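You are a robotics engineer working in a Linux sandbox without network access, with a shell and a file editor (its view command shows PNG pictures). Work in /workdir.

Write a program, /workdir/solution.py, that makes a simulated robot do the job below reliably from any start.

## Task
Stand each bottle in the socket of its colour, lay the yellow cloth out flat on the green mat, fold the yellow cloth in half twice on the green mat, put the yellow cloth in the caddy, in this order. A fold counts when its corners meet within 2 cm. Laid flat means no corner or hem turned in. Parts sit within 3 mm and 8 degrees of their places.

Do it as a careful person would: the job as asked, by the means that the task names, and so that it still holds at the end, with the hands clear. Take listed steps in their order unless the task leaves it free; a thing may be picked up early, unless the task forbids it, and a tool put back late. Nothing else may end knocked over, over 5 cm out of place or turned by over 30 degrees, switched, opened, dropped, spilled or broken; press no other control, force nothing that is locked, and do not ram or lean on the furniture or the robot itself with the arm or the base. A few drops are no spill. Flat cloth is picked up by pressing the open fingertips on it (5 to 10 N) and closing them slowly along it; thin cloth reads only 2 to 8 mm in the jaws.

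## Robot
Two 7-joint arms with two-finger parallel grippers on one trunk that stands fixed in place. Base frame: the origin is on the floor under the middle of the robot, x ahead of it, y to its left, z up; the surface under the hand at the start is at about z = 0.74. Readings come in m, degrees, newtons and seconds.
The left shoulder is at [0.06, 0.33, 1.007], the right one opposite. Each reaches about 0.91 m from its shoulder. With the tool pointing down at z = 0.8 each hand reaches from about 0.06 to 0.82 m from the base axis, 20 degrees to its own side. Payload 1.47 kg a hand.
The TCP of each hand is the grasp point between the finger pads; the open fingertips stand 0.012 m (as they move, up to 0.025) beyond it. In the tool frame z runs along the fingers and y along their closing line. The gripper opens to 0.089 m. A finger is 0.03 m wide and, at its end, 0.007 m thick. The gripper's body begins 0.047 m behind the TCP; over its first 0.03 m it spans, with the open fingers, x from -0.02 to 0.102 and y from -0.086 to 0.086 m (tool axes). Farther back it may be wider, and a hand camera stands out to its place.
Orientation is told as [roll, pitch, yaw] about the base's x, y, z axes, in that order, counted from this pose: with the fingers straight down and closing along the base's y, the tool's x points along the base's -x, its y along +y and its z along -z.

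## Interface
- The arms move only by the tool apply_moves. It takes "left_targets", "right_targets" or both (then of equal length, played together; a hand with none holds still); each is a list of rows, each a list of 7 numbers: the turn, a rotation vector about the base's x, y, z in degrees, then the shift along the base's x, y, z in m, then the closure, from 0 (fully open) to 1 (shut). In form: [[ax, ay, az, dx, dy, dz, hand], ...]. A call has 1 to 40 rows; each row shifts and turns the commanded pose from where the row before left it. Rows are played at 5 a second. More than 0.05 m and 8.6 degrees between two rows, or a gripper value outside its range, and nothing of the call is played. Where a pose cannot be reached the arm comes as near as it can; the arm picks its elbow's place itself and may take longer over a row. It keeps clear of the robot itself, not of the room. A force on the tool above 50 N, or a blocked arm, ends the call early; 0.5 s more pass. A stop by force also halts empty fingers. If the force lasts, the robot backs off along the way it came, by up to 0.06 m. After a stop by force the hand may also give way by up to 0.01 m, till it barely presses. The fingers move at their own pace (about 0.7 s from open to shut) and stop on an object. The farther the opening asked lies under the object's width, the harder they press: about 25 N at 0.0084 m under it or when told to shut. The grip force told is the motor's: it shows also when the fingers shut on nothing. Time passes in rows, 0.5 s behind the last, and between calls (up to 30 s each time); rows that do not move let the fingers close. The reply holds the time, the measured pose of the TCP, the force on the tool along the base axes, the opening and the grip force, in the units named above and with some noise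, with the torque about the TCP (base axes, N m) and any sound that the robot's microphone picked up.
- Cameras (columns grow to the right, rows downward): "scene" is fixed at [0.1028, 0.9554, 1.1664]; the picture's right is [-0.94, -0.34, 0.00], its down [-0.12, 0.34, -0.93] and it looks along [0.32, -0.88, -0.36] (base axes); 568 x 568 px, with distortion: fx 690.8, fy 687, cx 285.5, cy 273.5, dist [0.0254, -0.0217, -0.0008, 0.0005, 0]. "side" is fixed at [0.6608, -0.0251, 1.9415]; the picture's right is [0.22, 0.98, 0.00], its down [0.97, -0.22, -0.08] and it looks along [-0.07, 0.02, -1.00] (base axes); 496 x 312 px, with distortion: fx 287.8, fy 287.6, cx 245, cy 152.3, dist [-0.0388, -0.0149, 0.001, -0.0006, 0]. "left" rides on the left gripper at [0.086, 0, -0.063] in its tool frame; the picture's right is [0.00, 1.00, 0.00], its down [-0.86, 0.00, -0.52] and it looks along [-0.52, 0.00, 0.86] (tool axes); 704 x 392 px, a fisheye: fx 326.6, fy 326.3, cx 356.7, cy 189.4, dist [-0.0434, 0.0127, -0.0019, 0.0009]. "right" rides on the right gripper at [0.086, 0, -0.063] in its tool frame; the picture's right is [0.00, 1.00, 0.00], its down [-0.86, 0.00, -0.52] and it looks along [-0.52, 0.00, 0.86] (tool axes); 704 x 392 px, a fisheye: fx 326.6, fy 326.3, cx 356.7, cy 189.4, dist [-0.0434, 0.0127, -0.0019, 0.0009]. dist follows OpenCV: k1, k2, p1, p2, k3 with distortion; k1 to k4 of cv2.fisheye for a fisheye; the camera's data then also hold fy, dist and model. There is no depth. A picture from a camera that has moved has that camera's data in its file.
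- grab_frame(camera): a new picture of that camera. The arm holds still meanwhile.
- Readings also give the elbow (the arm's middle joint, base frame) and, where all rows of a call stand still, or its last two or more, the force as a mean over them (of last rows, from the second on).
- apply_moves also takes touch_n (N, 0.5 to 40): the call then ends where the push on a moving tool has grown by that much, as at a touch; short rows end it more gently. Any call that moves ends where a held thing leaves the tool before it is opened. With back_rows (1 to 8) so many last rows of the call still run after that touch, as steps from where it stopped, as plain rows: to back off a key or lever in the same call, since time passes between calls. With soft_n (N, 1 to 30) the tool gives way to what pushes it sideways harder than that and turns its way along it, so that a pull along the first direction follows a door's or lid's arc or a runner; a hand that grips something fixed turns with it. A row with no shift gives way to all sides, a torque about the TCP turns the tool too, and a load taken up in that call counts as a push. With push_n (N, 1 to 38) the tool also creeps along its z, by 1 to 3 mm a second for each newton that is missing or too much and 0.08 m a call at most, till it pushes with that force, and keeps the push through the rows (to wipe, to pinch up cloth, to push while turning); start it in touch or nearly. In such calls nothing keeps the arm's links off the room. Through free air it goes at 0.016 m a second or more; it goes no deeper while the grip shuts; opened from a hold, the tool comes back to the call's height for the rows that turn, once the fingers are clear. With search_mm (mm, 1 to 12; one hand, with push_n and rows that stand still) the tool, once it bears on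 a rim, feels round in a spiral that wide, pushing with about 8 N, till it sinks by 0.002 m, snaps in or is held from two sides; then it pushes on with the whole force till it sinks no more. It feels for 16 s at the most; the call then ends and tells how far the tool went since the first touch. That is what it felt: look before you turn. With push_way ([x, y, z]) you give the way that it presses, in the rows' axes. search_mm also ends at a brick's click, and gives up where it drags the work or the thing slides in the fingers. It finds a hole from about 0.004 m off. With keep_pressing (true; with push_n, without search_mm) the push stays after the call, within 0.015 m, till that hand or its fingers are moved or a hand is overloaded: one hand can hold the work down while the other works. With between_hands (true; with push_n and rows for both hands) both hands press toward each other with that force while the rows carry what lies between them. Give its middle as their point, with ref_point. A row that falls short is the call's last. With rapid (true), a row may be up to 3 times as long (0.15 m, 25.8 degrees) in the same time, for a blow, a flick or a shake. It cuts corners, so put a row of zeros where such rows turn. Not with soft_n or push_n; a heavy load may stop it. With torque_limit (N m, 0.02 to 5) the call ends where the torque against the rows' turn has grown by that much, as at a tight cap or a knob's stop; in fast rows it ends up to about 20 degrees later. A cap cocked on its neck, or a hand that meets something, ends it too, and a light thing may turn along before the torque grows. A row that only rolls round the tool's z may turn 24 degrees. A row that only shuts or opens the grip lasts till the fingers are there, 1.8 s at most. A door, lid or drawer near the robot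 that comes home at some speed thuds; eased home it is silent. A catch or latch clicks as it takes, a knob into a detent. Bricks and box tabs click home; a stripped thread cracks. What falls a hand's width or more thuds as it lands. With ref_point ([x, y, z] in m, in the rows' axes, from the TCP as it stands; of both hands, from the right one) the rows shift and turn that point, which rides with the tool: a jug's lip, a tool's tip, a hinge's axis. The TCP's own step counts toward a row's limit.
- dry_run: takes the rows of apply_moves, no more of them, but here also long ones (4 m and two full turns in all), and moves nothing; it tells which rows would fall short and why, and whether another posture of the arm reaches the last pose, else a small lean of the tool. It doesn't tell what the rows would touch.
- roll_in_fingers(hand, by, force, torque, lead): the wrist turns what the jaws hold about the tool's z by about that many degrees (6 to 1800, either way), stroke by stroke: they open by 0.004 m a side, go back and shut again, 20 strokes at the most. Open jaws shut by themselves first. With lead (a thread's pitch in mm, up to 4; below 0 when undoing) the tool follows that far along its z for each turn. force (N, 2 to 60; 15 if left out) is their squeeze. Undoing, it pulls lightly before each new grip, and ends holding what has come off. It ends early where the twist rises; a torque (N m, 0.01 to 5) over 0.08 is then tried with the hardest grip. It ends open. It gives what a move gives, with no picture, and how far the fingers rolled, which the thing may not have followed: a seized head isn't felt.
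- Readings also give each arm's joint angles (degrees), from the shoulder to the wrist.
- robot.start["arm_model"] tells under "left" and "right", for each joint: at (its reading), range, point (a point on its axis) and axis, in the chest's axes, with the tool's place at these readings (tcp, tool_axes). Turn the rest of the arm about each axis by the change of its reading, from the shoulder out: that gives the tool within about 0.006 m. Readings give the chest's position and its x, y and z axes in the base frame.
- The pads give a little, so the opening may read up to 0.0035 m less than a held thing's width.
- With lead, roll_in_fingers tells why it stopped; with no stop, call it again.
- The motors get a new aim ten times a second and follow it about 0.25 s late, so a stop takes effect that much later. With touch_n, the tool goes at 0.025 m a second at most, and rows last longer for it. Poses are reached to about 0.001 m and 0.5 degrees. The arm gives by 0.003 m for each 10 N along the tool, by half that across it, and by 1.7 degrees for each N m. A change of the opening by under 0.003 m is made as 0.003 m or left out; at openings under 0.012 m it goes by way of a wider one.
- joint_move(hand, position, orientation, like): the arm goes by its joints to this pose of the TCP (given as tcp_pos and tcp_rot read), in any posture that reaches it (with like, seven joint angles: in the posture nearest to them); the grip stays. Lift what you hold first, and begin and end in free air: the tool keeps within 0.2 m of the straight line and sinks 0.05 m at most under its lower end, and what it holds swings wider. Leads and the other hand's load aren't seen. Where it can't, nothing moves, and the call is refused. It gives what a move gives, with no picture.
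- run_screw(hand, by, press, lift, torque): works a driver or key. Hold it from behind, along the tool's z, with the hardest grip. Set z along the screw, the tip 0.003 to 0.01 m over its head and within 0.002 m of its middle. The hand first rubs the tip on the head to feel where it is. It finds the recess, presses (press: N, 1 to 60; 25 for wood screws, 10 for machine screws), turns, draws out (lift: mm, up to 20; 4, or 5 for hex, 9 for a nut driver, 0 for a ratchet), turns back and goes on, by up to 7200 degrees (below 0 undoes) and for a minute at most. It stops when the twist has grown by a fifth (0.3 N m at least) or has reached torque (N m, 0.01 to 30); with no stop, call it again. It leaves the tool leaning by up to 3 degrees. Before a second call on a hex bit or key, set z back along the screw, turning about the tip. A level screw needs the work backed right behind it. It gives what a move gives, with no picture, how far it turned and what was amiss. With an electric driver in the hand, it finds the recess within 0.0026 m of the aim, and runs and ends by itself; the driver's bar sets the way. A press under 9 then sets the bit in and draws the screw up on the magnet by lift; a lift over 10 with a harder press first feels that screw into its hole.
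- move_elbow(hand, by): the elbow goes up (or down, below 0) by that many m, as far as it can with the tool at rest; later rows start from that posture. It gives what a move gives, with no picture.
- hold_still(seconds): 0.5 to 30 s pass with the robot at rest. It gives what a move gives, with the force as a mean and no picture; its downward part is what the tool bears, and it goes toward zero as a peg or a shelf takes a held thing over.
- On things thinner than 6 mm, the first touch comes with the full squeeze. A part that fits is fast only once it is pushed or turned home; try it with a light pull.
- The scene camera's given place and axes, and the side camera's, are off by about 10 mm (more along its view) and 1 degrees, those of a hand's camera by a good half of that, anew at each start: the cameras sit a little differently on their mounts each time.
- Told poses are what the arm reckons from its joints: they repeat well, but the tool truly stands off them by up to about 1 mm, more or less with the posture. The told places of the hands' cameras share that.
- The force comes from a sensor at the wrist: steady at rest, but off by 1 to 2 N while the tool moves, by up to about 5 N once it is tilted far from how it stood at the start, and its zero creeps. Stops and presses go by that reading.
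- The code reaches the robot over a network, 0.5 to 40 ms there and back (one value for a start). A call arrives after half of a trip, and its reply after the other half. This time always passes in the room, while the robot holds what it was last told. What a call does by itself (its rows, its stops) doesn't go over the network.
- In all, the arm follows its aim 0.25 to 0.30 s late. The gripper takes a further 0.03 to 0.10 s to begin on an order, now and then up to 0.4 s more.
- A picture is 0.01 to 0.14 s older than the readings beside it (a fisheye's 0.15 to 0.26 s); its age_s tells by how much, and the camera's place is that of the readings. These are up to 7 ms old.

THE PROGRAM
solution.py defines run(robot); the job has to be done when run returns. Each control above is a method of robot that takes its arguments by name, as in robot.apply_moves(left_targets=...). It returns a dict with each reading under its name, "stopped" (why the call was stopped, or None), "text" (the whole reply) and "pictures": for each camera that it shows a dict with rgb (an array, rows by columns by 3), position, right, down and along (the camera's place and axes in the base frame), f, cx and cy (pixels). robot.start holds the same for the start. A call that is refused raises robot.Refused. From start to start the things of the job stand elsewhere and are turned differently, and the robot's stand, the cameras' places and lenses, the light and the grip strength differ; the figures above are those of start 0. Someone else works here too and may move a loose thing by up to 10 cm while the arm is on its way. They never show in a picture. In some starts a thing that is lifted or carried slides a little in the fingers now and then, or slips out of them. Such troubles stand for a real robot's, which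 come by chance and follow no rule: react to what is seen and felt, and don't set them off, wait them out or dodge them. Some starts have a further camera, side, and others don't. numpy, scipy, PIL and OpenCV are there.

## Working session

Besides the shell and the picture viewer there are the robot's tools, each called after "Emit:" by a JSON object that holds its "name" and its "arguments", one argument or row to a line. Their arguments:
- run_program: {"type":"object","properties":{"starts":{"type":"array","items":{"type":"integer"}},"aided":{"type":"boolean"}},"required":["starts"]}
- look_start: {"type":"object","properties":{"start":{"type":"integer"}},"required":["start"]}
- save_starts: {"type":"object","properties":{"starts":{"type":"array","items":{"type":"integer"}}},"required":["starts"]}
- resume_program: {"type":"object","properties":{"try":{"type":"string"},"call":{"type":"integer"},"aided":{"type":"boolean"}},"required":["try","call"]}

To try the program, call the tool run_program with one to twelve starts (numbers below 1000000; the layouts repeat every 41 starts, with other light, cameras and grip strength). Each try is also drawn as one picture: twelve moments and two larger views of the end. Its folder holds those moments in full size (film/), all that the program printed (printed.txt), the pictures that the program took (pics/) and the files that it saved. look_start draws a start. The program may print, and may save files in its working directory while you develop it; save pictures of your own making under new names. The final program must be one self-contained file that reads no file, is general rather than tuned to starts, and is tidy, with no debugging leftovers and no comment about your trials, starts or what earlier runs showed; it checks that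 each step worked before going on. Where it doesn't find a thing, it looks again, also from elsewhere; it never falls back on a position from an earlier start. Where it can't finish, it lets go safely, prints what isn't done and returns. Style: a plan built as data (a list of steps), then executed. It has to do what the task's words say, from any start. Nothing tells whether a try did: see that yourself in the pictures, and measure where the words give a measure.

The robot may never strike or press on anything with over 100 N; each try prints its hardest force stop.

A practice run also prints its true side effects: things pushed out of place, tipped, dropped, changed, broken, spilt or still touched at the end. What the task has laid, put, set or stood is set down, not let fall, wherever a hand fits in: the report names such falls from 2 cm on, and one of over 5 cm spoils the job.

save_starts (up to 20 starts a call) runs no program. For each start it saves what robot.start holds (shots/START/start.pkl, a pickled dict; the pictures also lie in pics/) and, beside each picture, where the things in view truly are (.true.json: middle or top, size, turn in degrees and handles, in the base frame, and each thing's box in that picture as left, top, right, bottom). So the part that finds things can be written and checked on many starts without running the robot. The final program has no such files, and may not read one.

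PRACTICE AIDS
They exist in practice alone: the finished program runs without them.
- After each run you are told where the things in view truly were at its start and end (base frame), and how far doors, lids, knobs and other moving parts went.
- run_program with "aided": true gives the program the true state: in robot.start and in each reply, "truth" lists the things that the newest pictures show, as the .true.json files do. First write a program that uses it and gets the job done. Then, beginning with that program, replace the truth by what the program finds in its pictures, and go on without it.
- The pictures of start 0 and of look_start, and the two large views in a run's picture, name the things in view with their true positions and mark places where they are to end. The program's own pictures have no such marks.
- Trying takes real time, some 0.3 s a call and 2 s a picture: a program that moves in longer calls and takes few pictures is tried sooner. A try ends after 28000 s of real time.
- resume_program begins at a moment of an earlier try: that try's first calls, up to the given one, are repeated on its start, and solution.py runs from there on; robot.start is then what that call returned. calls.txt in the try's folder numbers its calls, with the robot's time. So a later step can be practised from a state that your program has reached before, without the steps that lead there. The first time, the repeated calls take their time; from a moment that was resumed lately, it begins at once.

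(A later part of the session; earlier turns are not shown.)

```bash
cd /workdir; cat dev/src/40_bottles.py dev/src/45_room.py dev/src/50_spread.py
```

```text
# ---------------------------------------------------------------- the bottles

LOW_CARRY, HIGH_CARRY = 0.035, 0.135        # lifts that clear the caddy's rim, and the other bottles


def bottle_points(places, without=None):
    """Points all over these bottles."""
    shapes = [circles(at(xy, FLOOR), UP, np.vstack([b.profile[1::2], (b.top, 0.002)]), 12)[0]
              for b, xy in places.items() if b != without]
    return np.vstack([np.zeros((0, 3)), *shapes])


@dataclass
class Hold:
    """A hand round an upright bottle at xy, leaning about its closing line."""
    bottle: Bottle
    xy: np.ndarray
    yaw: float
    lean: float

    def pose(self, lift=0.0, shut=False):
        pose = Pose(vec(0, 0, 0), self.yaw, self.lean * heading(self.yaw), 0.0 if shut else 2 * self.bottle.radius + 0.016)
        return replace(pose, tip=at(self.xy, max(FLOOR + self.bottle.top - 0.040, 0.068) + lift) + TIP * pose.axes[:, 2])

    def toward(self, other, t):
        return replace(self, xy=self.xy + t * (other.xy - self.xy), yaw=self.yaw + t * (other.yaw - self.yaw))


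def plan_carry(job, bottle, lift):
    """The hand and its holds at the bottle and at the socket that leave the most room, or None."""
    source, target = job.bottles[bottle], in_caddy(job.caddy, bottle.socket)
    others = bottle_points(job.bottles, bottle)
    if lift < HIGH_CARRY and any(to_segment(xy, source, target) < b.radius + bottle.radius + 0.008
                                 for b, xy in job.bottles.items() if b != bottle):
        return None
    options = []
    for hand in HANDS:
        astray = max(abs(y - np.clip(y, *OWN_SIDE[hand])) for y in (source[1], target[1]))
        for lean in (0, -12, 12, -24, 24):
            ends = []
            for xy in (source, target):
                holds = [Hold(bottle, xy, yaw * SIDE[hand], lean) for yaw in range(0, 360, 15)]
                holds = [h for h in holds if yaw_fits(hand, h.pose(), 50) and slack(hand, h.pose(lift)) > 0.004]
                ends.append([(min(clearance(h.pose(), others), 0.012), h) for h in holds])
            options += [(min(a, b) + 0.1 * (a + b) - 2e-5 * abs(p.yaw - q.yaw) - 2e-4 * abs(lean) - 0.2 * astray
                         - 1e-5 * abs(p.yaw - easy_yaw(hand, source)), hand, p, q)
                        for a, p in ends[0] for b, q in ends[1] if min(a, b) > 0.002]
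    for _, hand, grasp, seat in sorted(options, key=lambda o: -o[0])[:40]:
        way = (replace(grasp.toward(seat, t).pose(lift), gap=2 * bottle.radius) for t in np.linspace(0, 1, 10))
        if all(clearance(pose, others) > 0.004 for pose in way):
            return hand, grasp, seat, lift
    return None


def seated(job, bottle):
    return bottle in job.bottles and norm(job.bottles[bottle] - in_caddy(job.caddy, bottle.socket)) < 0.005


def grips(arms, hand, bottle):
    return abs(arms.gap(hand) - 2 * bottle.radius) < 0.004


def take_bottle(job, hand, grasp, way):
    """Looks at the bottle once more from over it and grips it. Gives the hold."""
    arms, bottle = job.arms, grasp.bottle
    job.rest(OTHER[hand])
    job.rise(hand, height=HOVER)
    arms.travel({hand: above(hand, grasp.pose())}, rest=2)
    xy, share = fit_bottle([arms.look(hand)], bottle, job.bottles.pop(bottle))
    if share < 0.35 or norm(xy - grasp.xy) > 0.006:
        raise Trouble(f"the {bottle.name} bottle is not where it was")
    grasp = replace(grasp, xy=xy)
    arms.tuck(hand, [grasp.pose(), *way])
    arms.go({hand: [above(hand, grasp.pose(), HOVER - 0.015), grasp.pose(0.04), grasp.pose()]}, step=0.01, touch_n=5)
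    if arms.touched:
        raise Trouble(f"the hand met something at the {bottle.name} bottle")
    arms.set_gap([hand], 0.0)
    if not grips(arms, hand, bottle):
        raise Trouble(f"the fingers missed the {bottle.name} bottle")
    return grasp


def leave_bottle(job, hand, hold):
    """Opens, rises and looks where the bottle stands."""
    arms, pose = job.arms, replace(job.arms.pose(hand), gap=hold.pose().gap)
    arms.set_gap([hand], pose.gap, rest=2)
    arms.go({hand: [pose.shifted(0.04 * UP), above(hand, pose, max(HOVER, pose.tip[2] - TABLE + 0.04))]}, step=0.02, rest=2)
    xy, share = fit_bottle([arms.look(hand)], hold.bottle, hold.xy)
    if share > 0.35:
        job.bottles[hold.bottle] = xy


def carry_bottle(job, hand, grasp, seat, lift):
    """Takes the bottle over its socket, gently and feeling for it. Gives the share of the way that it came."""
    arms, way = job.arms, seat.xy - grasp.xy
    arms.go({hand: grasp.pose(lift, True)}, step=0.012)
    legs = int(max(norm(way) / 0.035, abs(seat.yaw - grasp.yaw) / 40)) + 1
    for leg in range(legs):
        if arms.touched or not grips(arms, hand, grasp.bottle):
            break
        arms.go({hand: grasp.toward(seat, (leg + 1) / legs).pose(lift, True)}, step=0.005, touch_n=2.5)
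    return np.clip((arms.pose(hand).tcp[:2] - grasp.xy) @ way / (way @ way), 0, 1)


def stand_bottle(job):
    """Stands the bottle that is easiest to get at in its socket."""
    arms, waiting = job.arms, [b for b in job.bottles if not seated(job, b)]
    plans = (plan_carry(job, b, lift) for lift in (LOW_CARRY, HIGH_CARRY) for b in waiting)
    hand, grasp, seat, lift = next(filter(None, plans), (None,) * 4)
    if hand is None:
        raise Trouble("the hands can't get at any bottle")
    grasp = take_bottle(job, hand, grasp, [grasp.pose(lift), seat.pose(lift), seat.pose(), above(hand, seat.pose())])
    share, length = carry_bottle(job, hand, grasp, seat, lift), norm(seat.xy - grasp.xy)
    if (1 - share) * length < 0.005:
        arms.go({hand: seat.pose(-0.004, True)}, step=0.004, touch_n=4)
        if arms.pose(hand).tip[2] > seat.pose(0.015).tip[2] and grips(arms, hand, seat.bottle):
            arms.play({hand: [[0] * 7] * 3}, push_n=8, push_way=[0, 0, -1], search_mm=6)
        leave_bottle(job, hand, seat)
        return
    room = TRAY - grasp.bottle.radius - 0.006
    share = max(share - 0.01 / length * arms.touched, 0)
    while share > 0 and (abs(turned(grasp.toward(seat, share).xy - job.caddy[:2], -job.caddy[2])) > room).any():
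        share = max(share - 0.02, 0)
    spot = grasp.toward(seat, share)
    if arms.holds(hand):
        arms.go({hand: spot.pose(lift + 0.004, True)}, step=0.005)
        arms.go({hand: spot.pose(-0.004, True)}, step=0.004, touch_n=3)
    leave_bottle(job, hand, spot)
    raise Trouble(f"the {spot.bottle.name} bottle slid in the fingers")


def bottles_stand(job):
    return all(seated(job, bottle) for bottle in BOTTLES)


# ---------------------------------------------------------------- making room

FREE_WALLS = (vec(-0.107, 0.0), vec(0.0, 0.118))        # the middles of the tray's walls that no socket stands at
CADDY_WEIGHT = vec(0.06, -0.05)                         # its centre of mass with the bottles in their sockets
LANE_WIDTH = CLOTH + 0.10


def wall_grips(job, way):
    """Hands and poses astride a wall of the tray, in line with the caddy's weight, the best first."""
    local = turned(way, -job.caddy[2])
    wall = max(FREE_WALLS, key=lambda w: abs(unit(w) @ local))
    normal = unit(wall)
    in_line = CADDY_WEIGHT + local * ((wall - CADDY_WEIGHT) @ normal) / (local @ normal)
    bottles, options = bottle_points(job.bottles), []
    for along in np.linspace(-0.07, 0.07, 15):
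        spot = wall + along * across(normal)
        tip = at(in_caddy(job.caddy, spot), RIM - 0.015)
        near_cloth = job.cloth.covers(tip[:2] + 0.025 * heading(np.arange(0, 360, 30))).any()
        for hand in HANDS:
            for yaw in bearing(across(normal)) + job.caddy[2] + np.arange(-720, 720, 180):
                pose = Pose(tip, yaw, gap=0.022)
                ends = (pose, pose.shifted(np.append(way, 0)))
                if yaw_fits(hand, pose, 40) and all(slack(hand, p) > 0 for p in ends) and clearance(pose, bottles) > 0.006:
                    astray = max(abs(p.tip[1] - np.clip(p.tip[1], *OWN_SIDE[hand])) for p in ends)
                    cost = norm(spot - in_line) + astray + 0.1 * near_cloth + 1e-4 * abs(yaw - easy_yaw(hand, tip))
                    options.append((cost, hand, pose))
    return [option[1:] for option in sorted(options, key=lambda o: o[0])]


def slide_caddy(job, way):
    """Takes the caddy by its wall, slides it that far and looks where it has come to."""
    arms, grips_found = job.arms, wall_grips(job, way)
    if not grips_found:
        raise Trouble("the hands can't get at the caddy's wall")
    hand, pose = grips_found[0]
    job.rest(OTHER[hand])
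    job.rise(hand, height=HOVER)
    end = pose.shifted(np.append(way, 0))
    arms.tuck(hand, [above(hand, pose), pose, end])
    arms.go({hand: [above(hand, pose), pose.shifted(0.03 * UP)]})
    arms.go({hand: pose}, step=0.005, touch_n=4)
    if arms.touched:
        raise Trouble("the hand met something at the caddy's wall")
    arms.set_gap([hand], 0.0)
    job.bottles = {}
    arms.go({hand: replace(end, gap=0.0)}, step=0.006, rest=1)
    arms.set_gap([hand], pose.gap)
    arms.go({hand: [end.shifted(0.04 * UP), above(hand, end)]})
    caddy = job.caddy + np.append(way, 0)
    views = [job.look_from(hand, in_caddy(caddy, (0.04, -0.04)), yaw=yaw) for yaw in (150, 220)]
    job.caddy, _ = fit_caddy(views, caddy)
    places = {bottle: fit_bottle(views, bottle, in_caddy(job.caddy, bottle.socket)) for bottle in BOTTLES}
    job.bottles = {bottle: xy for bottle, (xy, share) in places.items() if share > 0.35}


def room_wanted(job):
    """How far to the right the caddy has to go to leave the cloth a lane."""
    ys = caddy_corners(job.caddy)[:, 1]
    return min(ys.max() - (job.mat[1][1] - LANE_WIDTH), ys.min() - job.mat[0][1] + 0.003)


def make_room(job):
    slide_caddy(job, vec(0, -room_wanted(job)))


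def has_room(job):
    return bottles_stand(job) and room_wanted(job) < 0.012


def put_caddy_back(job):
    slide_caddy(job, (job.home - job.caddy)[:2])


def caddy_is_back(job):
    return bottles_stand(job) and folded_twice(job) and norm((job.home - job.caddy)[:2]) < 0.015


# ---------------------------------------------------------------- handling the cloth

CORNER_GAP, CORNER_DEPTH = 0.045, 0.016
HANG = 0.35                                 # fingertips that high hold a hem with the cloth clear of the table


def obstacles(job):
    """Points on the bottles and along the caddy's rim."""
    corners = caddy_corners(job.caddy)
    rim = np.vstack([np.linspace(a, b, 25) for a, b in zip(corners, np.roll(corners, -1, axis=0))])
    return np.vstack([bottle_points(job.bottles), at(rim, RIM), at(rim, RIM / 2)])


def lane(job):
    """The y of the middle of the strip of the mat that the cloth is worked on."""
    left, right = job.mat[1][1], caddy_corners(job.caddy)[:, 1].max()
    return max(left - 0.03 - CLOTH / 2, right + 0.06 + CLOTH / 2)


def pinch_pose(hand, xy, yaw, gap, points):
    """The pose of the open fingertips on the table round xy that leans least, or None."""
    for lean in sorted(range(-36, 37, 4), key=abs):
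        pose = Pose(at(xy + heading(yaw) * np.clip(lean / 15, -1, 1) * 0.008, 0.015 * abs(np.sin(np.radians(lean)))),
                    yaw, lean * heading(yaw), gap)
        if slack(hand, pose) > 0.002 and yaw_fits(hand, pose) and clearance(pose, points) > 0.004:
            return pose
    return None


def press(job, poses, force):
    """Sets the fingertips on the cloth with that force."""
    arms = job.arms
    if None in poses.values():
        raise Trouble("the hands can't get at the cloth")
    arms.travel({h: [above(h, p), p.shifted(0.05 * UP), p.shifted(0.014 * UP)] for h, p in poses.items()})
    arms.go({h: p.shifted(0.003 * UP) for h, p in poses.items()}, step=0.004, touch_n=3)
    arms.play({h: [[0] * 6 + [p.gap]] * 3 for h, p in poses.items()}, push_n=force, push_way=[0, 0, -1])


def pinch(job, poses):
    """Presses the open fingertips on the cloth and closes them slowly along it."""
    press(job, poses, 7.5)
    gaps = (*np.arange(max(p.gap for p in poses.values()) - 0.004, 0.011, -0.004), 0.0)
    job.arms.play({h: [[0] * 6 + [gap] for gap in gaps] for h in poses}, push_n=7.5, push_way=[0, 0, -1])
    if not all(job.arms.holds(h) for h in poses):
        raise Trouble("the fingers missed the cloth")


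def carry(job, stations, **options):
    """Takes the hands that hold the cloth through these stations."""
    hands = list(stations[0])
    job.arms.go({h: [reachable(h, replace(s[h], gap=0.0)) for s in stations] for h in hands}, **options)
    if job.arms.lost or not all(job.arms.holds(h) for h in hands):
        raise Trouble("the cloth slipped from the fingers")


def drape(job, hand):
    """Lifts the cloth clear with one hand and lays it down lengthwise in the lane."""
    pose, near, y = job.arms.pose(hand), job.mat[0][0], lane(job) - 0.08 * (hand == "right")
    stations = ((pose.tip, 0.3), ((near + 0.06, y), 0.47), ((near + 0.09, y), 0.34), ((near + 0.3, y + 0.02), 0.025))
    job.aim = vec(near + 0.17, y)
    carry(job, [{hand: Pose(at(xy, max(height, (pose.tip[2] - TABLE) * (xy is pose.tip))), pose.yaw)} for xy, height in stations], step=0.03)
    job.arms.set_gap([hand], 0.03, rest=1)


# ---------------------------------------------------------------- spreading the cloth

@dataclass
class Grasp:
    """Both hands' poses at two corners of the cloth, and their yaws once it hangs between them."""
    poses: dict
    yaws: dict
    corners: tuple
    worth: float


def corner_poses(hand, corner, turn, points):
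    """Ways to pinch a corner that is then to be turned by about so much: (cost, pose, yaw at the end)."""
    for end in (90.0 * SIDE[hand], 270.0 * SIDE[hand]):
        for skew in (0, -15, 15, -30, 30):
            centre = corner.place + CORNER_DEPTH * corner.inward
            pose = pinch_pose(hand, centre, end - turn + skew, CORNER_GAP, points)
            if pose:
                yield abs(skew) / 60 + (norm(pose.lean) / 36) ** 2 + 0.3 * (abs(end) > 180), pose, end


def plan_grasp(job, cloth):
    """The most promising two corners that the hands can pinch, or None."""
    points, corners = obstacles(job), [c for c in cloth.corners() if c.promise > -1]
    options = []
    for first, second in permutations(corners, 2):
        worth = first.promise + second.promise + cloth.hem_promise(first, second)
        options += [(worth, first, second, 1), (worth - 1.0, second, first, -1)]
    best = None
    for worth, right, left, face in sorted(options, key=lambda o: -o[0]):
        swing = wrap(90 - bearing(left.place - right.place))
        if abs(swing) > 115 or (best and worth < best.worth):
            continue
        ways = []
        for hand, corner in zip(HANDS, (left, right)):
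            turn = swing + wrap(90 + 90 * face - bearing(corner.inward) - swing, -45 * face * SIDE[hand])
            ways.append(list(corner_poses(hand, corner, turn, points)))
        for (a, p, p_end), (b, q, q_end) in sorted(((x, y) for x in ways[0] for y in ways[1]), key=lambda w: w[0][0] + w[1][0]):
            if min(clearance(p, gripper_points(q)), clearance(q, gripper_points(p))) > 0.02:
                value = worth - a - b - (swing / 115) ** 2
                if not best or value > best.worth:
                    best = Grasp({"left": p, "right": q}, {"left": p_end, "right": q_end}, (left, right), value)
                break
    return best


def between_hands(yaws, x, y, span, height, turn=0, roll=0, lean=0):
    """Poses for the hands that hold a hem across the table: turned outward, leaning inward and back."""
    return {h: reachable(h, Pose(at((x, y + SIDE[h] * span / 2), height), yaws[h] + SIDE[h] * turn,
                                 vec(-lean, -SIDE[h] * roll), 0.0)) for h in HANDS}


def spread(job, grasp):
    """Lifts the cloth by two corners, draws it taut, and pulls it onto the table over the front edge."""
    arms, near, y = job.arms, job.mat[0][0], lane(job)
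    pinch(job, grasp.poses)
    carry(job, [{h: p.shifted(0.08 * UP) for h, p in grasp.poses.items()}], step=0.03)
    span = max(norm(grasp.poses["left"].tip - grasp.poses["right"].tip) - 0.01, 0.19)
    carry(job, [between_hands(grasp.yaws, 0.40, y, span, HANG, roll=28)])
    carry(job, [between_hands(grasp.yaws, 0.40, y, 0.44, HANG, roll=28)], step=0.003, touch_n=2)
    span = norm(arms.pose("left").tip - arms.pose("right").tip) - 0.008
    y += max(span - CLOTH, 0) / 3
    depth = CLOTH + 0.035 if span < CLOTH + 0.02 else 0.8 * CLOTH
    job.aim = vec(near + depth - CLOTH / 2, y)
    stations = [(-0.05, HANG - 0.03, 0, 28, 0), (-0.05, min(depth, CLOTH) - 0.10, 0, 28, 0), (0.07, 0.11, 20, 20, 5),
                (depth - 0.10, 0.05, 40, 15, 15), (depth - 0.01, 0.017, 45, 15, 15)]
    carry(job, [between_hands(grasp.yaws, near + x, y, span, *rest) for x, *rest in stations], step=0.03)
    arms.set_gap(HANDS, 0.022, rest=1)
    arms.go({h: reachable(h, arms.pose(h).shifted(vec(0.012, 0.012 * SIDE[h], 0.06))) for h in HANDS}, step=0.02)


def shake_out(job):
    """Lifts the cloth by one spot near its rim and lays it down anew."""
    cloth, points = job.cloth, obstacles(job)
    corners = sorted(cloth.corners(), key=lambda c: -c.promise)
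    turn = len(job.spreads) % max(len(corners), 1)
    spots = [(c.place + CORNER_DEPTH * c.inward, bearing(c.inward)) for c in corners[turn:] + corners[:turn]]
    spots += [(cloth.middle, bearing_) for bearing_ in (0, 45, 90, 135)]
    poses = ((hand, pinch_pose(hand, xy, wrap(way + 90 + flip, 180 * SIDE[hand]), CORNER_GAP, points))
             for xy, way in spots for hand in HANDS for flip in (0, 180))
    hand, pose = next(((h, p) for h, p in poses if p), ("left", None))
    job.rest(OTHER[hand])
    pinch(job, {hand: pose})
    drape(job, hand)


def draw_back(job, length):
    """Presses on the two near corners and draws the cloth toward the robot, so that the far ones trail out flat."""
    cloth, box = job.cloth, job.cloth.box()
    left, right = sorted(box[np.argsort(box[:, 0])[:2]], key=lambda corner: -corner[1])
    way = across(unit(left - right))
    poses = {h: reachable(h, Pose(at(corner + 0.035 * unit(cloth.middle - corner)), bearing(way * -1) + 90 * SIDE[h], gap=0.0))
             for h, corner in zip(HANDS, (left, right))}
    press(job, poses, 3)
    job.arms.play({h: [[0, 0, 0, *(way * length / 8), 0, 0]] * 8 for h in HANDS}, push_n=3, push_way=[0, 0, -1])


def flatten(job):
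    """Does what brings the cloth nearer to lying flat."""
    cloth = job.cloth
    room = min(cloth.box()[:, 0].min() - job.mat[0][0] - 0.006, 0.045)
    if cloth.fits(CLOTH, CLOTH, 0.025, 0.02, 0.035) and room > 0.015:
        draw_back(job, room)
        return
    job.spreads.append(cloth.area)
    stuck = len(job.spreads) > 1 and abs(job.spreads[-1] - job.spreads[-2]) < 0.04 * CLOTH ** 2 < 0.8 * CLOTH ** 2 - cloth.area
    grasp = None if stuck else plan_grasp(job, cloth)
    if grasp:
        spread(job, grasp)
    else:
        job.spreads.append(0.0)
        shake_out(job)


def on_mat(job):
    box = job.cloth.box()
    return ((box > job.mat[0] - 0.008) & (box < job.mat[1] + 0.008)).all()


def lies_flat(job):
    return on_mat(job) and job.cloth.fits(CLOTH, CLOTH, 0.010, 0.014, min(0.008 + 0.001 * len(job.spreads), 0.013))
```

```bash
cd /workdir; cat dev/src/60_fold.py dev/src/70_plan.py; echo ------; cat dev/dbg.py dev/rep.py dev/u7.py; echo -----; cat dev/off.py dev/b7.py
```

```text
# ---------------------------------------------------------------- folding the cloth

# The way of the fingertips that pulls two hanging halves onto the mat together: distance, height, lean.
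LAY = ((0.0, 0.175, 10), (0.055, 0.145, 15), (0.13, 0.08, 25), (0.185, 0.035, 35), (0.225, 0.016, 40))


def midline(cloth):
    """The middles of the right and the left side of the cloth's box."""
    box = cloth.box()
    middles = (box + np.roll(box, 1, axis=0)) / 2
    right = np.argmin(middles[:, 1])
    return middles[right], middles[right - 2]


def leave_fold(job, hands, gap, back):
    """Opens with the lower finger staying where it is, and draws the fingers out from the fold."""
    arms, ways = job.arms, {}
    for hand in hands:
        pose = arms.pose(hand)
        rising = pose.axes[:, 1] * np.sign(pose.axes[2, 1])
        ways[hand] = pose.shifted(rising * gap / 2, gap=gap)
    arms.play({h: [[0, 0, 0, *(p.tip - arms.pose(h).tip) / 2, gap]] * 2 for h, p in ways.items()})
    arms.go({h: [reachable(h, p.shifted(back + rise * UP)) for rise in (0.005, 0.08)] for h, p in ways.items()}, step=0.03)


def fold_first(job):
    """Lifts the cloth by both ends of its midline and pulls the two halves onto the mat together."""
    arms, near, points = job.arms, job.mat[0][0], obstacles(job)
    right, left = midline(job.cloth)
    way = unit(left - right)
    pinch(job, {"left": pinch_pose("left", left - 0.025 * way, bearing(way), 0.05, points),
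                "right": pinch_pose("right", right + 0.025 * way, bearing(way) - 180, 0.05, points)})
    span = norm(arms.pose("left").tip[:2] - arms.pose("right").tip[:2]) - 0.002
    yaws = {h: 90.0 * SIDE[h] for h in HANDS}
    carry(job, [between_hands(yaws, *(left + right) / 2, span, LAY[0][1])], step=0.025)
    job.aim = vec(near + 0.15, lane(job))
    carry(job, [between_hands(yaws, near + x, lane(job), span, height, lean=lean) for x, height, lean in LAY], step=0.025)
    leave_fold(job, HANDS, 0.024, vec(0.035, 0, 0))


def fold_second(job):
    """Lifts the strip by its middle and pulls its halves onto the mat together."""
    right, left = midline(job.cloth)
    job.rest("right")
    pose = pinch_pose("left", (left + right) / 2, bearing(left - right) + 90, 0.055, obstacles(job))
    pinch(job, {"left": pose})
    carry(job, [{"left": pose.shifted(LAY[0][1] * UP)}], step=0.02)
    start = vec(job.mat[0][0] + 0.125, job.mat[1][1] - 0.04 - LAY[-1][0])
    job.aim = start + (0, 0.15)
    carry(job, [{"left": Pose(at(start + (0, y), height), 180.0, vec(0, -lean))} for y, height, lean in LAY], step=0.02)
    leave_fold(job, ["left"], 0.03, vec(0, 0.035, 0))


def folded_once(job):
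    return on_mat(job) and job.cloth.fits(CLOTH / 2, CLOTH, 0.012, np.array([0.012, 0.012, 0.018, 0.018]), 0.012)


def folded_twice(job):
    return on_mat(job) and job.cloth.fits(CLOTH / 2, CLOTH / 2, 0.012, 0.016, 0.014)


# ---------------------------------------------------------------- into the caddy

def scoop(job):
    """Slides the lower finger under the last fold, shuts the upper one on it and lifts."""
    arms, hand, box = job.arms, "left", job.cloth.box()
    middles = (box + np.roll(box, 1, axis=0)) / 2
    k = np.argmax(middles[:, 1])
    out = unit(across(box[k - 1] - box[k]))
    hold = Pose(vec(0, 0, 0), bearing(out) + 90, -40 * out)
    rising = hold.axes[:, 1] * np.sign(hold.axes[2, 1])

    def lower_finger(beyond, height, gap):
        return replace(hold, tip=at(middles[k] + beyond * out, height) + rising * gap / 2, gap=gap)

    job.rest("right")
    arms.travel({hand: [above(hand, lower_finger(0.025, 0, 0.035)), lower_finger(0.025, 0.03, 0.035), lower_finger(0.018, 0.007, 0.035)]})
    arms.go({hand: lower_finger(-0.018, 0.005, 0.035)}, step=0.008)
    arms.go({hand: replace(lower_finger(-0.024, 0.009, 0.004), gap=0.0)}, step=0.004)
    carry(job, [{hand: replace(hold, tip=at(middles[k] - back * out, height), lean=-lean * out)}
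                for back, height, lean in ((0.05, 0.06, 25), (0.10, 0.19, 0))], step=0.02)


def plan_entry(job, hand):
    """The way of the hand that sweeps the hanging cloth into the tray over a free wall."""
    points, options = bottle_points(job.bottles), []
    for wall in FREE_WALLS:
        edge, way = in_caddy(job.caddy, wall), -turned(unit(wall), job.caddy[2])
        depth = norm(wall) + 0.058
        for yaw in bearing(way) + 90 + np.arange(-720, 721, 180):
            for lean in (20, 10, 0, -10, -20):
                stations = ((-0.025, 0.155, 0), (0.02, 0.125, 10), (0.09, 0.065, 20), (depth - 0.025, 0.035, (20 + lean) / 2), (depth, 0.024, lean))
                poses = [reachable(hand, Pose(at(edge + d * way, height), yaw, -tilt * way, 0.0)) for d, height, tilt in stations]
                room = min(clearance(replace(p, gap=0.02), points) for p in poses)
                if room > 0.006 and all(yaw_fits(hand, p) for p in poses):
                    cost = (0.01 * norm(poses[-1].lean + 20 * way) + 0.001 * abs(yaw - 180) - 10 * min(room, 0.015)
                            - 10 * norm(wall) - min(p.tip[1] for p in poses))
                    options.append((cost, poses))
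    if not options:
        raise Trouble("the hand can't get into the tray")
    return min(options, key=lambda o: o[0])[1]


def stow(job):
    arms, hand = job.arms, "left"
    poses = plan_entry(job, hand)
    scoop(job)
    job.aim = job.caddy[:2]
    carry(job, [{hand: p} for p in (above(hand, arms.pose(hand), 0.30), above(hand, poses[0], 0.30), poses[0])], step=0.03)
    carry(job, [{hand: p} for p in poses[1:]], step=0.015)
    arms.set_gap([hand], 0.02, rest=1)
    arms.go({hand: [replace(above(hand, poses[-1], h), gap=0.02) for h in (0.06, 0.2)]}, step=0.015)


def stowed(job):
    inside = abs(turned(job.cloth.outline - job.caddy[:2], -job.caddy[2])) < TRAY + 0.004
    return bottles_stand(job) and job.cloth.whole and inside.all()


# ---------------------------------------------------------------- the plan

@dataclass(frozen=True)
class Step:
    name: str
    do: Callable                            # one try at it
    done: Callable                          # whether it has worked, by what was last seen
    tries: int


PLAN = (
    Step("stand each bottle in its socket", stand_bottle, bottles_stand, 20),
    Step("make room for the cloth", make_room, has_room, 5),
    Step("lay the cloth out flat", flatten, lies_flat, 20),
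    Step("fold the cloth in half", fold_first, folded_once, 6),
    Step("fold the cloth in half again", fold_second, folded_twice, 5),
    Step("put the caddy back in its place", put_caddy_back, caddy_is_back, 5),
    Step("put the cloth in the caddy", stow, stowed, 4),
)


def let_go_safely(job, failures):
    """Sets down what the hands hold and takes them up."""
    arms = job.arms
    last = next((h for h in HANDS if arms.holds(h)), "left")
    for hand in (OTHER[last], last):
        pose = arms.pose(hand)
        with suppress(*failures):
            if hand == last and arms.holds(hand):
                if arms.gap(hand) > 0.018:
                    arms.go({hand: replace(pose, tip=at(pose.tip, RIM))}, step=0.005, touch_n=4)
                elif pose.tip[2] > TABLE + 0.04:
                    job.rest(OTHER[hand])
                    drape(job, hand)
        with suppress(*failures):
            if arms.asked_gap[hand] == 0:
                arms.set_gap([hand], min(arms.gap(hand) + 0.02, OPEN), rest=1)
            job.rise(hand)


def look_over(job, failures):
    """Looks for what is not known, and at the cloth once the bottles stand. Tells whether all was found."""
    for _ in range(4):
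        try:
            if len(job.bottles) < len(BOTTLES):
                survey(job)
            if bottles_stand(job):
                job.look_at_cloth()
            return True
        except failures as trouble:
            print(f"Looking again: {trouble}")
            let_go_safely(job, failures)
    return False


def next_step(job, index):
    """Goes on past the steps that have worked, or back to one whose result is gone."""
    if not bottles_stand(job):
        return 0
    while index < len(PLAN) and PLAN[index].done(job):
        index += 1
    while 0 < index < len(PLAN) and not PLAN[index - 1].done(job):
        index -= 1
    return index


def run(robot):
    job, failures = Job(robot), (Trouble, robot.Refused)
    index, tries = 0, Counter()
    while look_over(job, failures):
        index = next_step(job, index)
        if index == len(PLAN) or tries[index] == PLAN[index].tries:
            break
        tries[index] += 1
        try:
            PLAN[index].do(job)
        except failures as trouble:
            print(f"Trouble at '{PLAN[index].name}': {trouble}")
            let_go_safely(job, failures)
    for step in PLAN[index:]:
        print(f"Not done: {step.name}")
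------


# ---- development logging (not part of the final program)
import time as _time, pickle as _pickle
_play, _look = Arms.play, Arms.look
_T0 = _time.time()
def _log_play(self, rows, **options):
    t = _time.time(); guess = {}
    for h, r in rows.items():
        q = self.angles(h); tcp, ax = self.chain[h].solve(q)[:2]
        for row in r:
            tcp = tcp + row[3:6]; ax = Rotation.from_rotvec(row[:3], degrees=True).as_matrix() @ ax; q = self.chain[h].track(q, tcp, ax)
        guess[h] = self.chain[h].solve(q)[3][1][1:].round(2)
    try:
        _play(self, rows, **options)
    finally:
        L = self.reply
        x = [l[:100] for l in L['text'].split('\n') if not any(l.startswith(k) for k in ('time_s', 'left_', 'right_', 'chest', 'stops so', 'hardest press', 'left joints allow', 'right joints allow')) and 'as was asked' not in l]
        if VERBOSE or x:
            print('   . n%d t%.1f r%.0f' % (len(next(iter(rows.values()))), L['time_s'], _time.time() - t),
                  *['%s%s y%.0f l%s F%s g%.1f b%s p%s' % (h[0], self.pose(h).tip.round(4).tolist(), self.pose(h).yaw, self.pose(h).lean.round().tolist(), L[h + '_force'], L[h + '_finger_gap'] * 1000, self.chain[h].solve(self.angles(h))[3][1][1:].round(2), guess[h]) for h in rows],
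                  'TOUCH' if self.touched else '', *x)
def _log_look(self, hand):
    r = self.robot.grab_frame(camera=hand)
    self.truth = r.get('truth')
    self.count = getattr(self, 'count', 0) + 1
    v = View(r['pictures'][hand], self.mount[hand]); v.truth = self.truth; v.number = self.count
    if SAVE:
        _pickle.dump(dict(picture=r['pictures'][hand], hand=hand, mount=self.mount[hand].copy(), truth=self.truth, t=self.reply['time_s'],
                          state={k: x for k, x in self.reply.items() if k not in ('pictures', 'truth')}), open('v%03d.pkl' % self.count, 'wb'))
    return v
_tuck = Arms.tuck
def _log_tuck(self, hand, way):
    q = self.angles(hand); t = _time.time(); t0 = self.reply['time_s']
    _tuck(self, hand, way)
    if VERBOSE and self.reply['time_s'] != t0:
        print('   . tuck', hand, q.round().tolist(), self.angles(hand).round().tolist(), self.chain[hand].solve(self.angles(hand))[3].round(2).tolist(), 't%.1f r%.0f' % (self.reply['time_s'], _time.time() - t), self.reply['stopped'] or '')
Arms.tuck = _log_tuck
Arms.play, Arms.look = _log_play, _log_look
VERBOSE, SAVE = True, True
def true_thing(truth, name):
    if isinstance(truth, dict): truth = truth.get('things', truth)
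    return next((t for t in truth or [] if t['name'] == name), None)
def spy(arms, cam='scene'):
    r = arms.robot.grab_frame(camera=cam)
    c = true_thing(r.get('truth'), 'yellow cloth')
    if c: print('   CLOTH', c['own_corners'], c['lies_open'], c['top_z'])
    return c

import sys as _sys
class _Quiet:
    """sends everything to log.txt; only lines that start with # are printed"""
    def __init__(self): self.f = open('log.txt', 'w'); self.out = _sys.stdout; self.line = ''
    def write(self, s):
        self.f.write(s); self.f.flush(); self.line += s
        while '\n' in self.line:
            l, self.line = self.line.split('\n', 1)
            if l.startswith(('#', 'Not done')): self.out.write(l + '\n'); self.out.flush()
    def flush(self): pass
_sys.stdout = _Quiet()
np.set_printoptions(suppress=True, precision=4, linewidth=200)
def revive(robot, run):
    """a Job with the mounts and caddy of an earlier run"""
    import glob, re
    job = Job(robot)
    for f in sorted(glob.glob('/workdir/runs/%s/v*.pkl' % run))[8:]:
        d = _pickle.load(open(f, 'rb')); job.arms.mount[d['hand']][:] = d['mount']
    return job
def which(robot, runs):
    """the earlier run that this resumed one continues"""
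    import os
    s = os.getcwd().split('start')[-1]
    return next(r for r in runs if r.endswith('start' + s))
# ---- reports for development
import os as _os
START=int(_os.getcwd().split('start')[-1]); VAR=START//41
NAMES={'blue':'bike wash bottle','green':'wet lube bottle','orange':'chain cleaner bottle','white':'dry lube bottle','purple':'frame polish bottle','red':'tyre sealant bottle'}
_lac=Job.look_at_cloth; LAST=['start']
def _rep(job):
    n0=getattr(job.arms,'count',0)
    _lac(job); c=job.cloth; t=true_thing(job.arms.truth,'yellow cloth')
    o='# look %d%s %s A%.2f'%(job.arms.count,'+'*((job.arms.count-n0)//2-1),LAST[0],c.area/CLOTH**2)
    if c.area>0.9*CLOTH**2 or LAST[0][:4] in('fold','stow','put_'): o+=' box %s f%d'%(' '.join('%d'%round(x*1000) for x in c.sides()),round(c.flaw()*1000))
    if t:
        k=np.array(t['own_corners']); P=[(i,j) for i in range(4) for j in range(i)]
        d=np.sort([norm(k[i]-k[j]) for i,j in P]); e=np.sort([norm((k[i]-k[j])[:2]) for i,j in P]); I=lambda v:' '.join('%d'%round(x*1000) for x in v)
        o+=' |%.2f z %s'%(t['lies_open'],I(k[:,2]-0.74))
        if LAST[0]=='fold_first': o+=' d %s'%I(d[:2])
        elif LAST[0] in('fold_second','stow','put_caddy_back'): o+=' d %s xy %s'%(I(d[-1:]),I(e[-1:]))
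        elif t['lies_open']>0.9: o+=' d %s'%I(d[[0,1,4,5]])
    print(o+' t%d'%job.arms.reply['time_s'])
Job.look_at_cloth=_rep
def _named(f):
    def g(job,*a):
        LAST[0]=f.__name__; print('==',f.__name__,'call?',job.arms.reply['time_s'])
        try: return f(job,*a)
        except Trouble as e: print('# TROUBLE',f.__name__,e,'t%d'%job.arms.reply['time_s']); raise
    g.__name__=f.__name__; return g
_spread=spread
def spread(job,g):
    LAST[0]='spread'; t=true_thing(job.arms.truth,'yellow cloth')
    if t:
        k=np.array(t['own_corners'])[:,:2]; LAST[0]+='(%s)'%','.join('%d'%np.argmin(norm(k-c.place))+('' if norm(k-c.place).min()<0.012 else '?') for c in g.corners)
    _spread(job,g)
draw_back=_named(draw_back); shake_out=_named(shake_out)
_survey=survey
def survey(job):
    try: _survey(job)
    except Trouble as e: print('# TROUBLE survey',e,[b.name for b in job.bottles]); raise
def replan(): 
    global PLAN
    PLAN=tuple(replace(s,do=_named(globals()[s.do.__name__]),done=globals()[s.done.__name__]) for s in PLAN)
_run=run
def run(robot):
    replan(); _run(robot); print('# real %.0f'%(_time.time()-_T0))
# cloth only: the bottles stay where they are
def bottles_stand(job): return len(job.bottles)==6
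PLAN=PLAN[:5]
-----
import sys,json,glob,pickle,time; sys.path.insert(0,'/workdir/dev')
from sol import *
from mont import mont
NAMES={'bike wash bottle':'blue','wet lube bottle':'green','chain cleaner bottle':'orange','dry lube bottle':'white','frame polish bottle':'purple','tyre sealant bottle':'red'}
def loadv(png,mount=None):
    p=json.load(open(png[:-4]+'.json')); p['rgb']=cv2.imread(png)[...,::-1].copy(); return View(p,np.zeros(6) if mount is None else mount)
def draw(view,pts,im=None,col=(0,255,255),s=2):
    if im is None: im=cv2.resize(view.rgb[...,::-1],None,fx=s,fy=s,interpolation=cv2.INTER_CUBIC)
    for p in view.project(pts): cv2.circle(im,tuple(int(round(v)) for v in (p+0.5)*s-0.5),1,col,-1)
    return im
np.set_printoptions(suppress=True,precision=4,linewidth=200)
def loadrun(r,fresh=False):
    M={h:np.zeros(6) for h in HANDS}; vs=[]
    for f in sorted(glob.glob('/workdir/runs/%s/v*.pkl'%r)):
        d=pickle.load(open(f,'rb')); v=View(d['picture'],M[d['hand']] if fresh else d['mount']); v.truth=d['truth']; v.hand=d['hand']; v.state=d['state']; v.t=d['t']; v.name=f[-7:-4]; vs.append(v)
    return vs,M
def tt(truth,name):
    if isinstance(truth,dict): truth=truth.get('things',truth)
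    return next((t for t in truth or [] if t['name']==name),None)
def mat_of(views):
    m=np.array(next(tt(v.truth,'green mat') for v in views if tt(v.truth,'green mat'))['top'][:2]); return m-(0.267,0.372),m+(0.25,0.373)
def cloth_pic(views,c=None,truth=None,half=0.2,cell=0.0016,mid=None,box=False,marks=()):
    c=c or Cloth(views,mat_of(views))
    mid=c.middle if mid is None else np.array(mid)
    g=Grid(mid-half,mid+half,cell)
    im=np.zeros(g.shape+(3,),np.uint8)
    for v in views[::-1]:
        px=v.project(at(g.xy,0.002)); ok=v.clear(px) if v is not views[-1] else v.inside(px)
        im[ok]=sample(v.rgb,px).astype(np.uint8)[ok][...,::-1]
    P=lambda p:tuple(int(round(x)) for x in g.index(p)[::-1])
    cv2.polylines(im,[np.array([P(p) for p in c.outline])],True,(255,255,255))
    if box: cv2.polylines(im,[np.array([P(p) for p in c.box()])],True,(255,0,255))
    else:
        for k in c.corners():
            cv2.line(im,P(k.place),P(k.place+0.025*k.inward),(0,0,0),1); cv2.putText(im,'%.1f'%k.promise,P(k.place-0.02*k.inward+vec(0.005,-0.015)),0,0.4,(255,255,255))
    if truth:
        for n,p in enumerate(truth['own_corners']):
            cv2.circle(im,P(np.array(p)),2,(255,0,0) if p[2]<0.745 else (0,0,255),-1); cv2.putText(im,str(n),P(np.array(p)),0,0.35,(255,0,0))
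    for p in marks: cv2.drawMarker(im,P(p),(0,0,255),1,8)
    return im
from off import *
ims=[]
for a in sys.argv[2:]:
  rr,_,which=a.partition(':')
  for r in sorted(glob.glob('/workdir/runs/%s'%rr)):
    vs,M=loadrun(r.split('/')[-1])
    for l in open(r+'/log.txt'):
        if l.startswith('# look'):
            n=int(l.split()[2]); vv=vs[n-2:n]
            if which and str(n) not in which.split(',') and l.split()[3] not in which.split(','): continue
            c=Cloth(vv,mat_of(vs)); im=cloth_pic(vv,c,truth=tt(vv[0].truth,'yellow cloth'),box=c.area>0.09 or 'fold' in l,half=0.21,cell=0.0014)
            cv2.putText(im,r.split('start')[1]+':%d '%n+l.split()[3],(30,16),0,0.5,(0,255,255)); ims.append(im)
mont(ims,'m1.png',int(sys.argv[1]))
```

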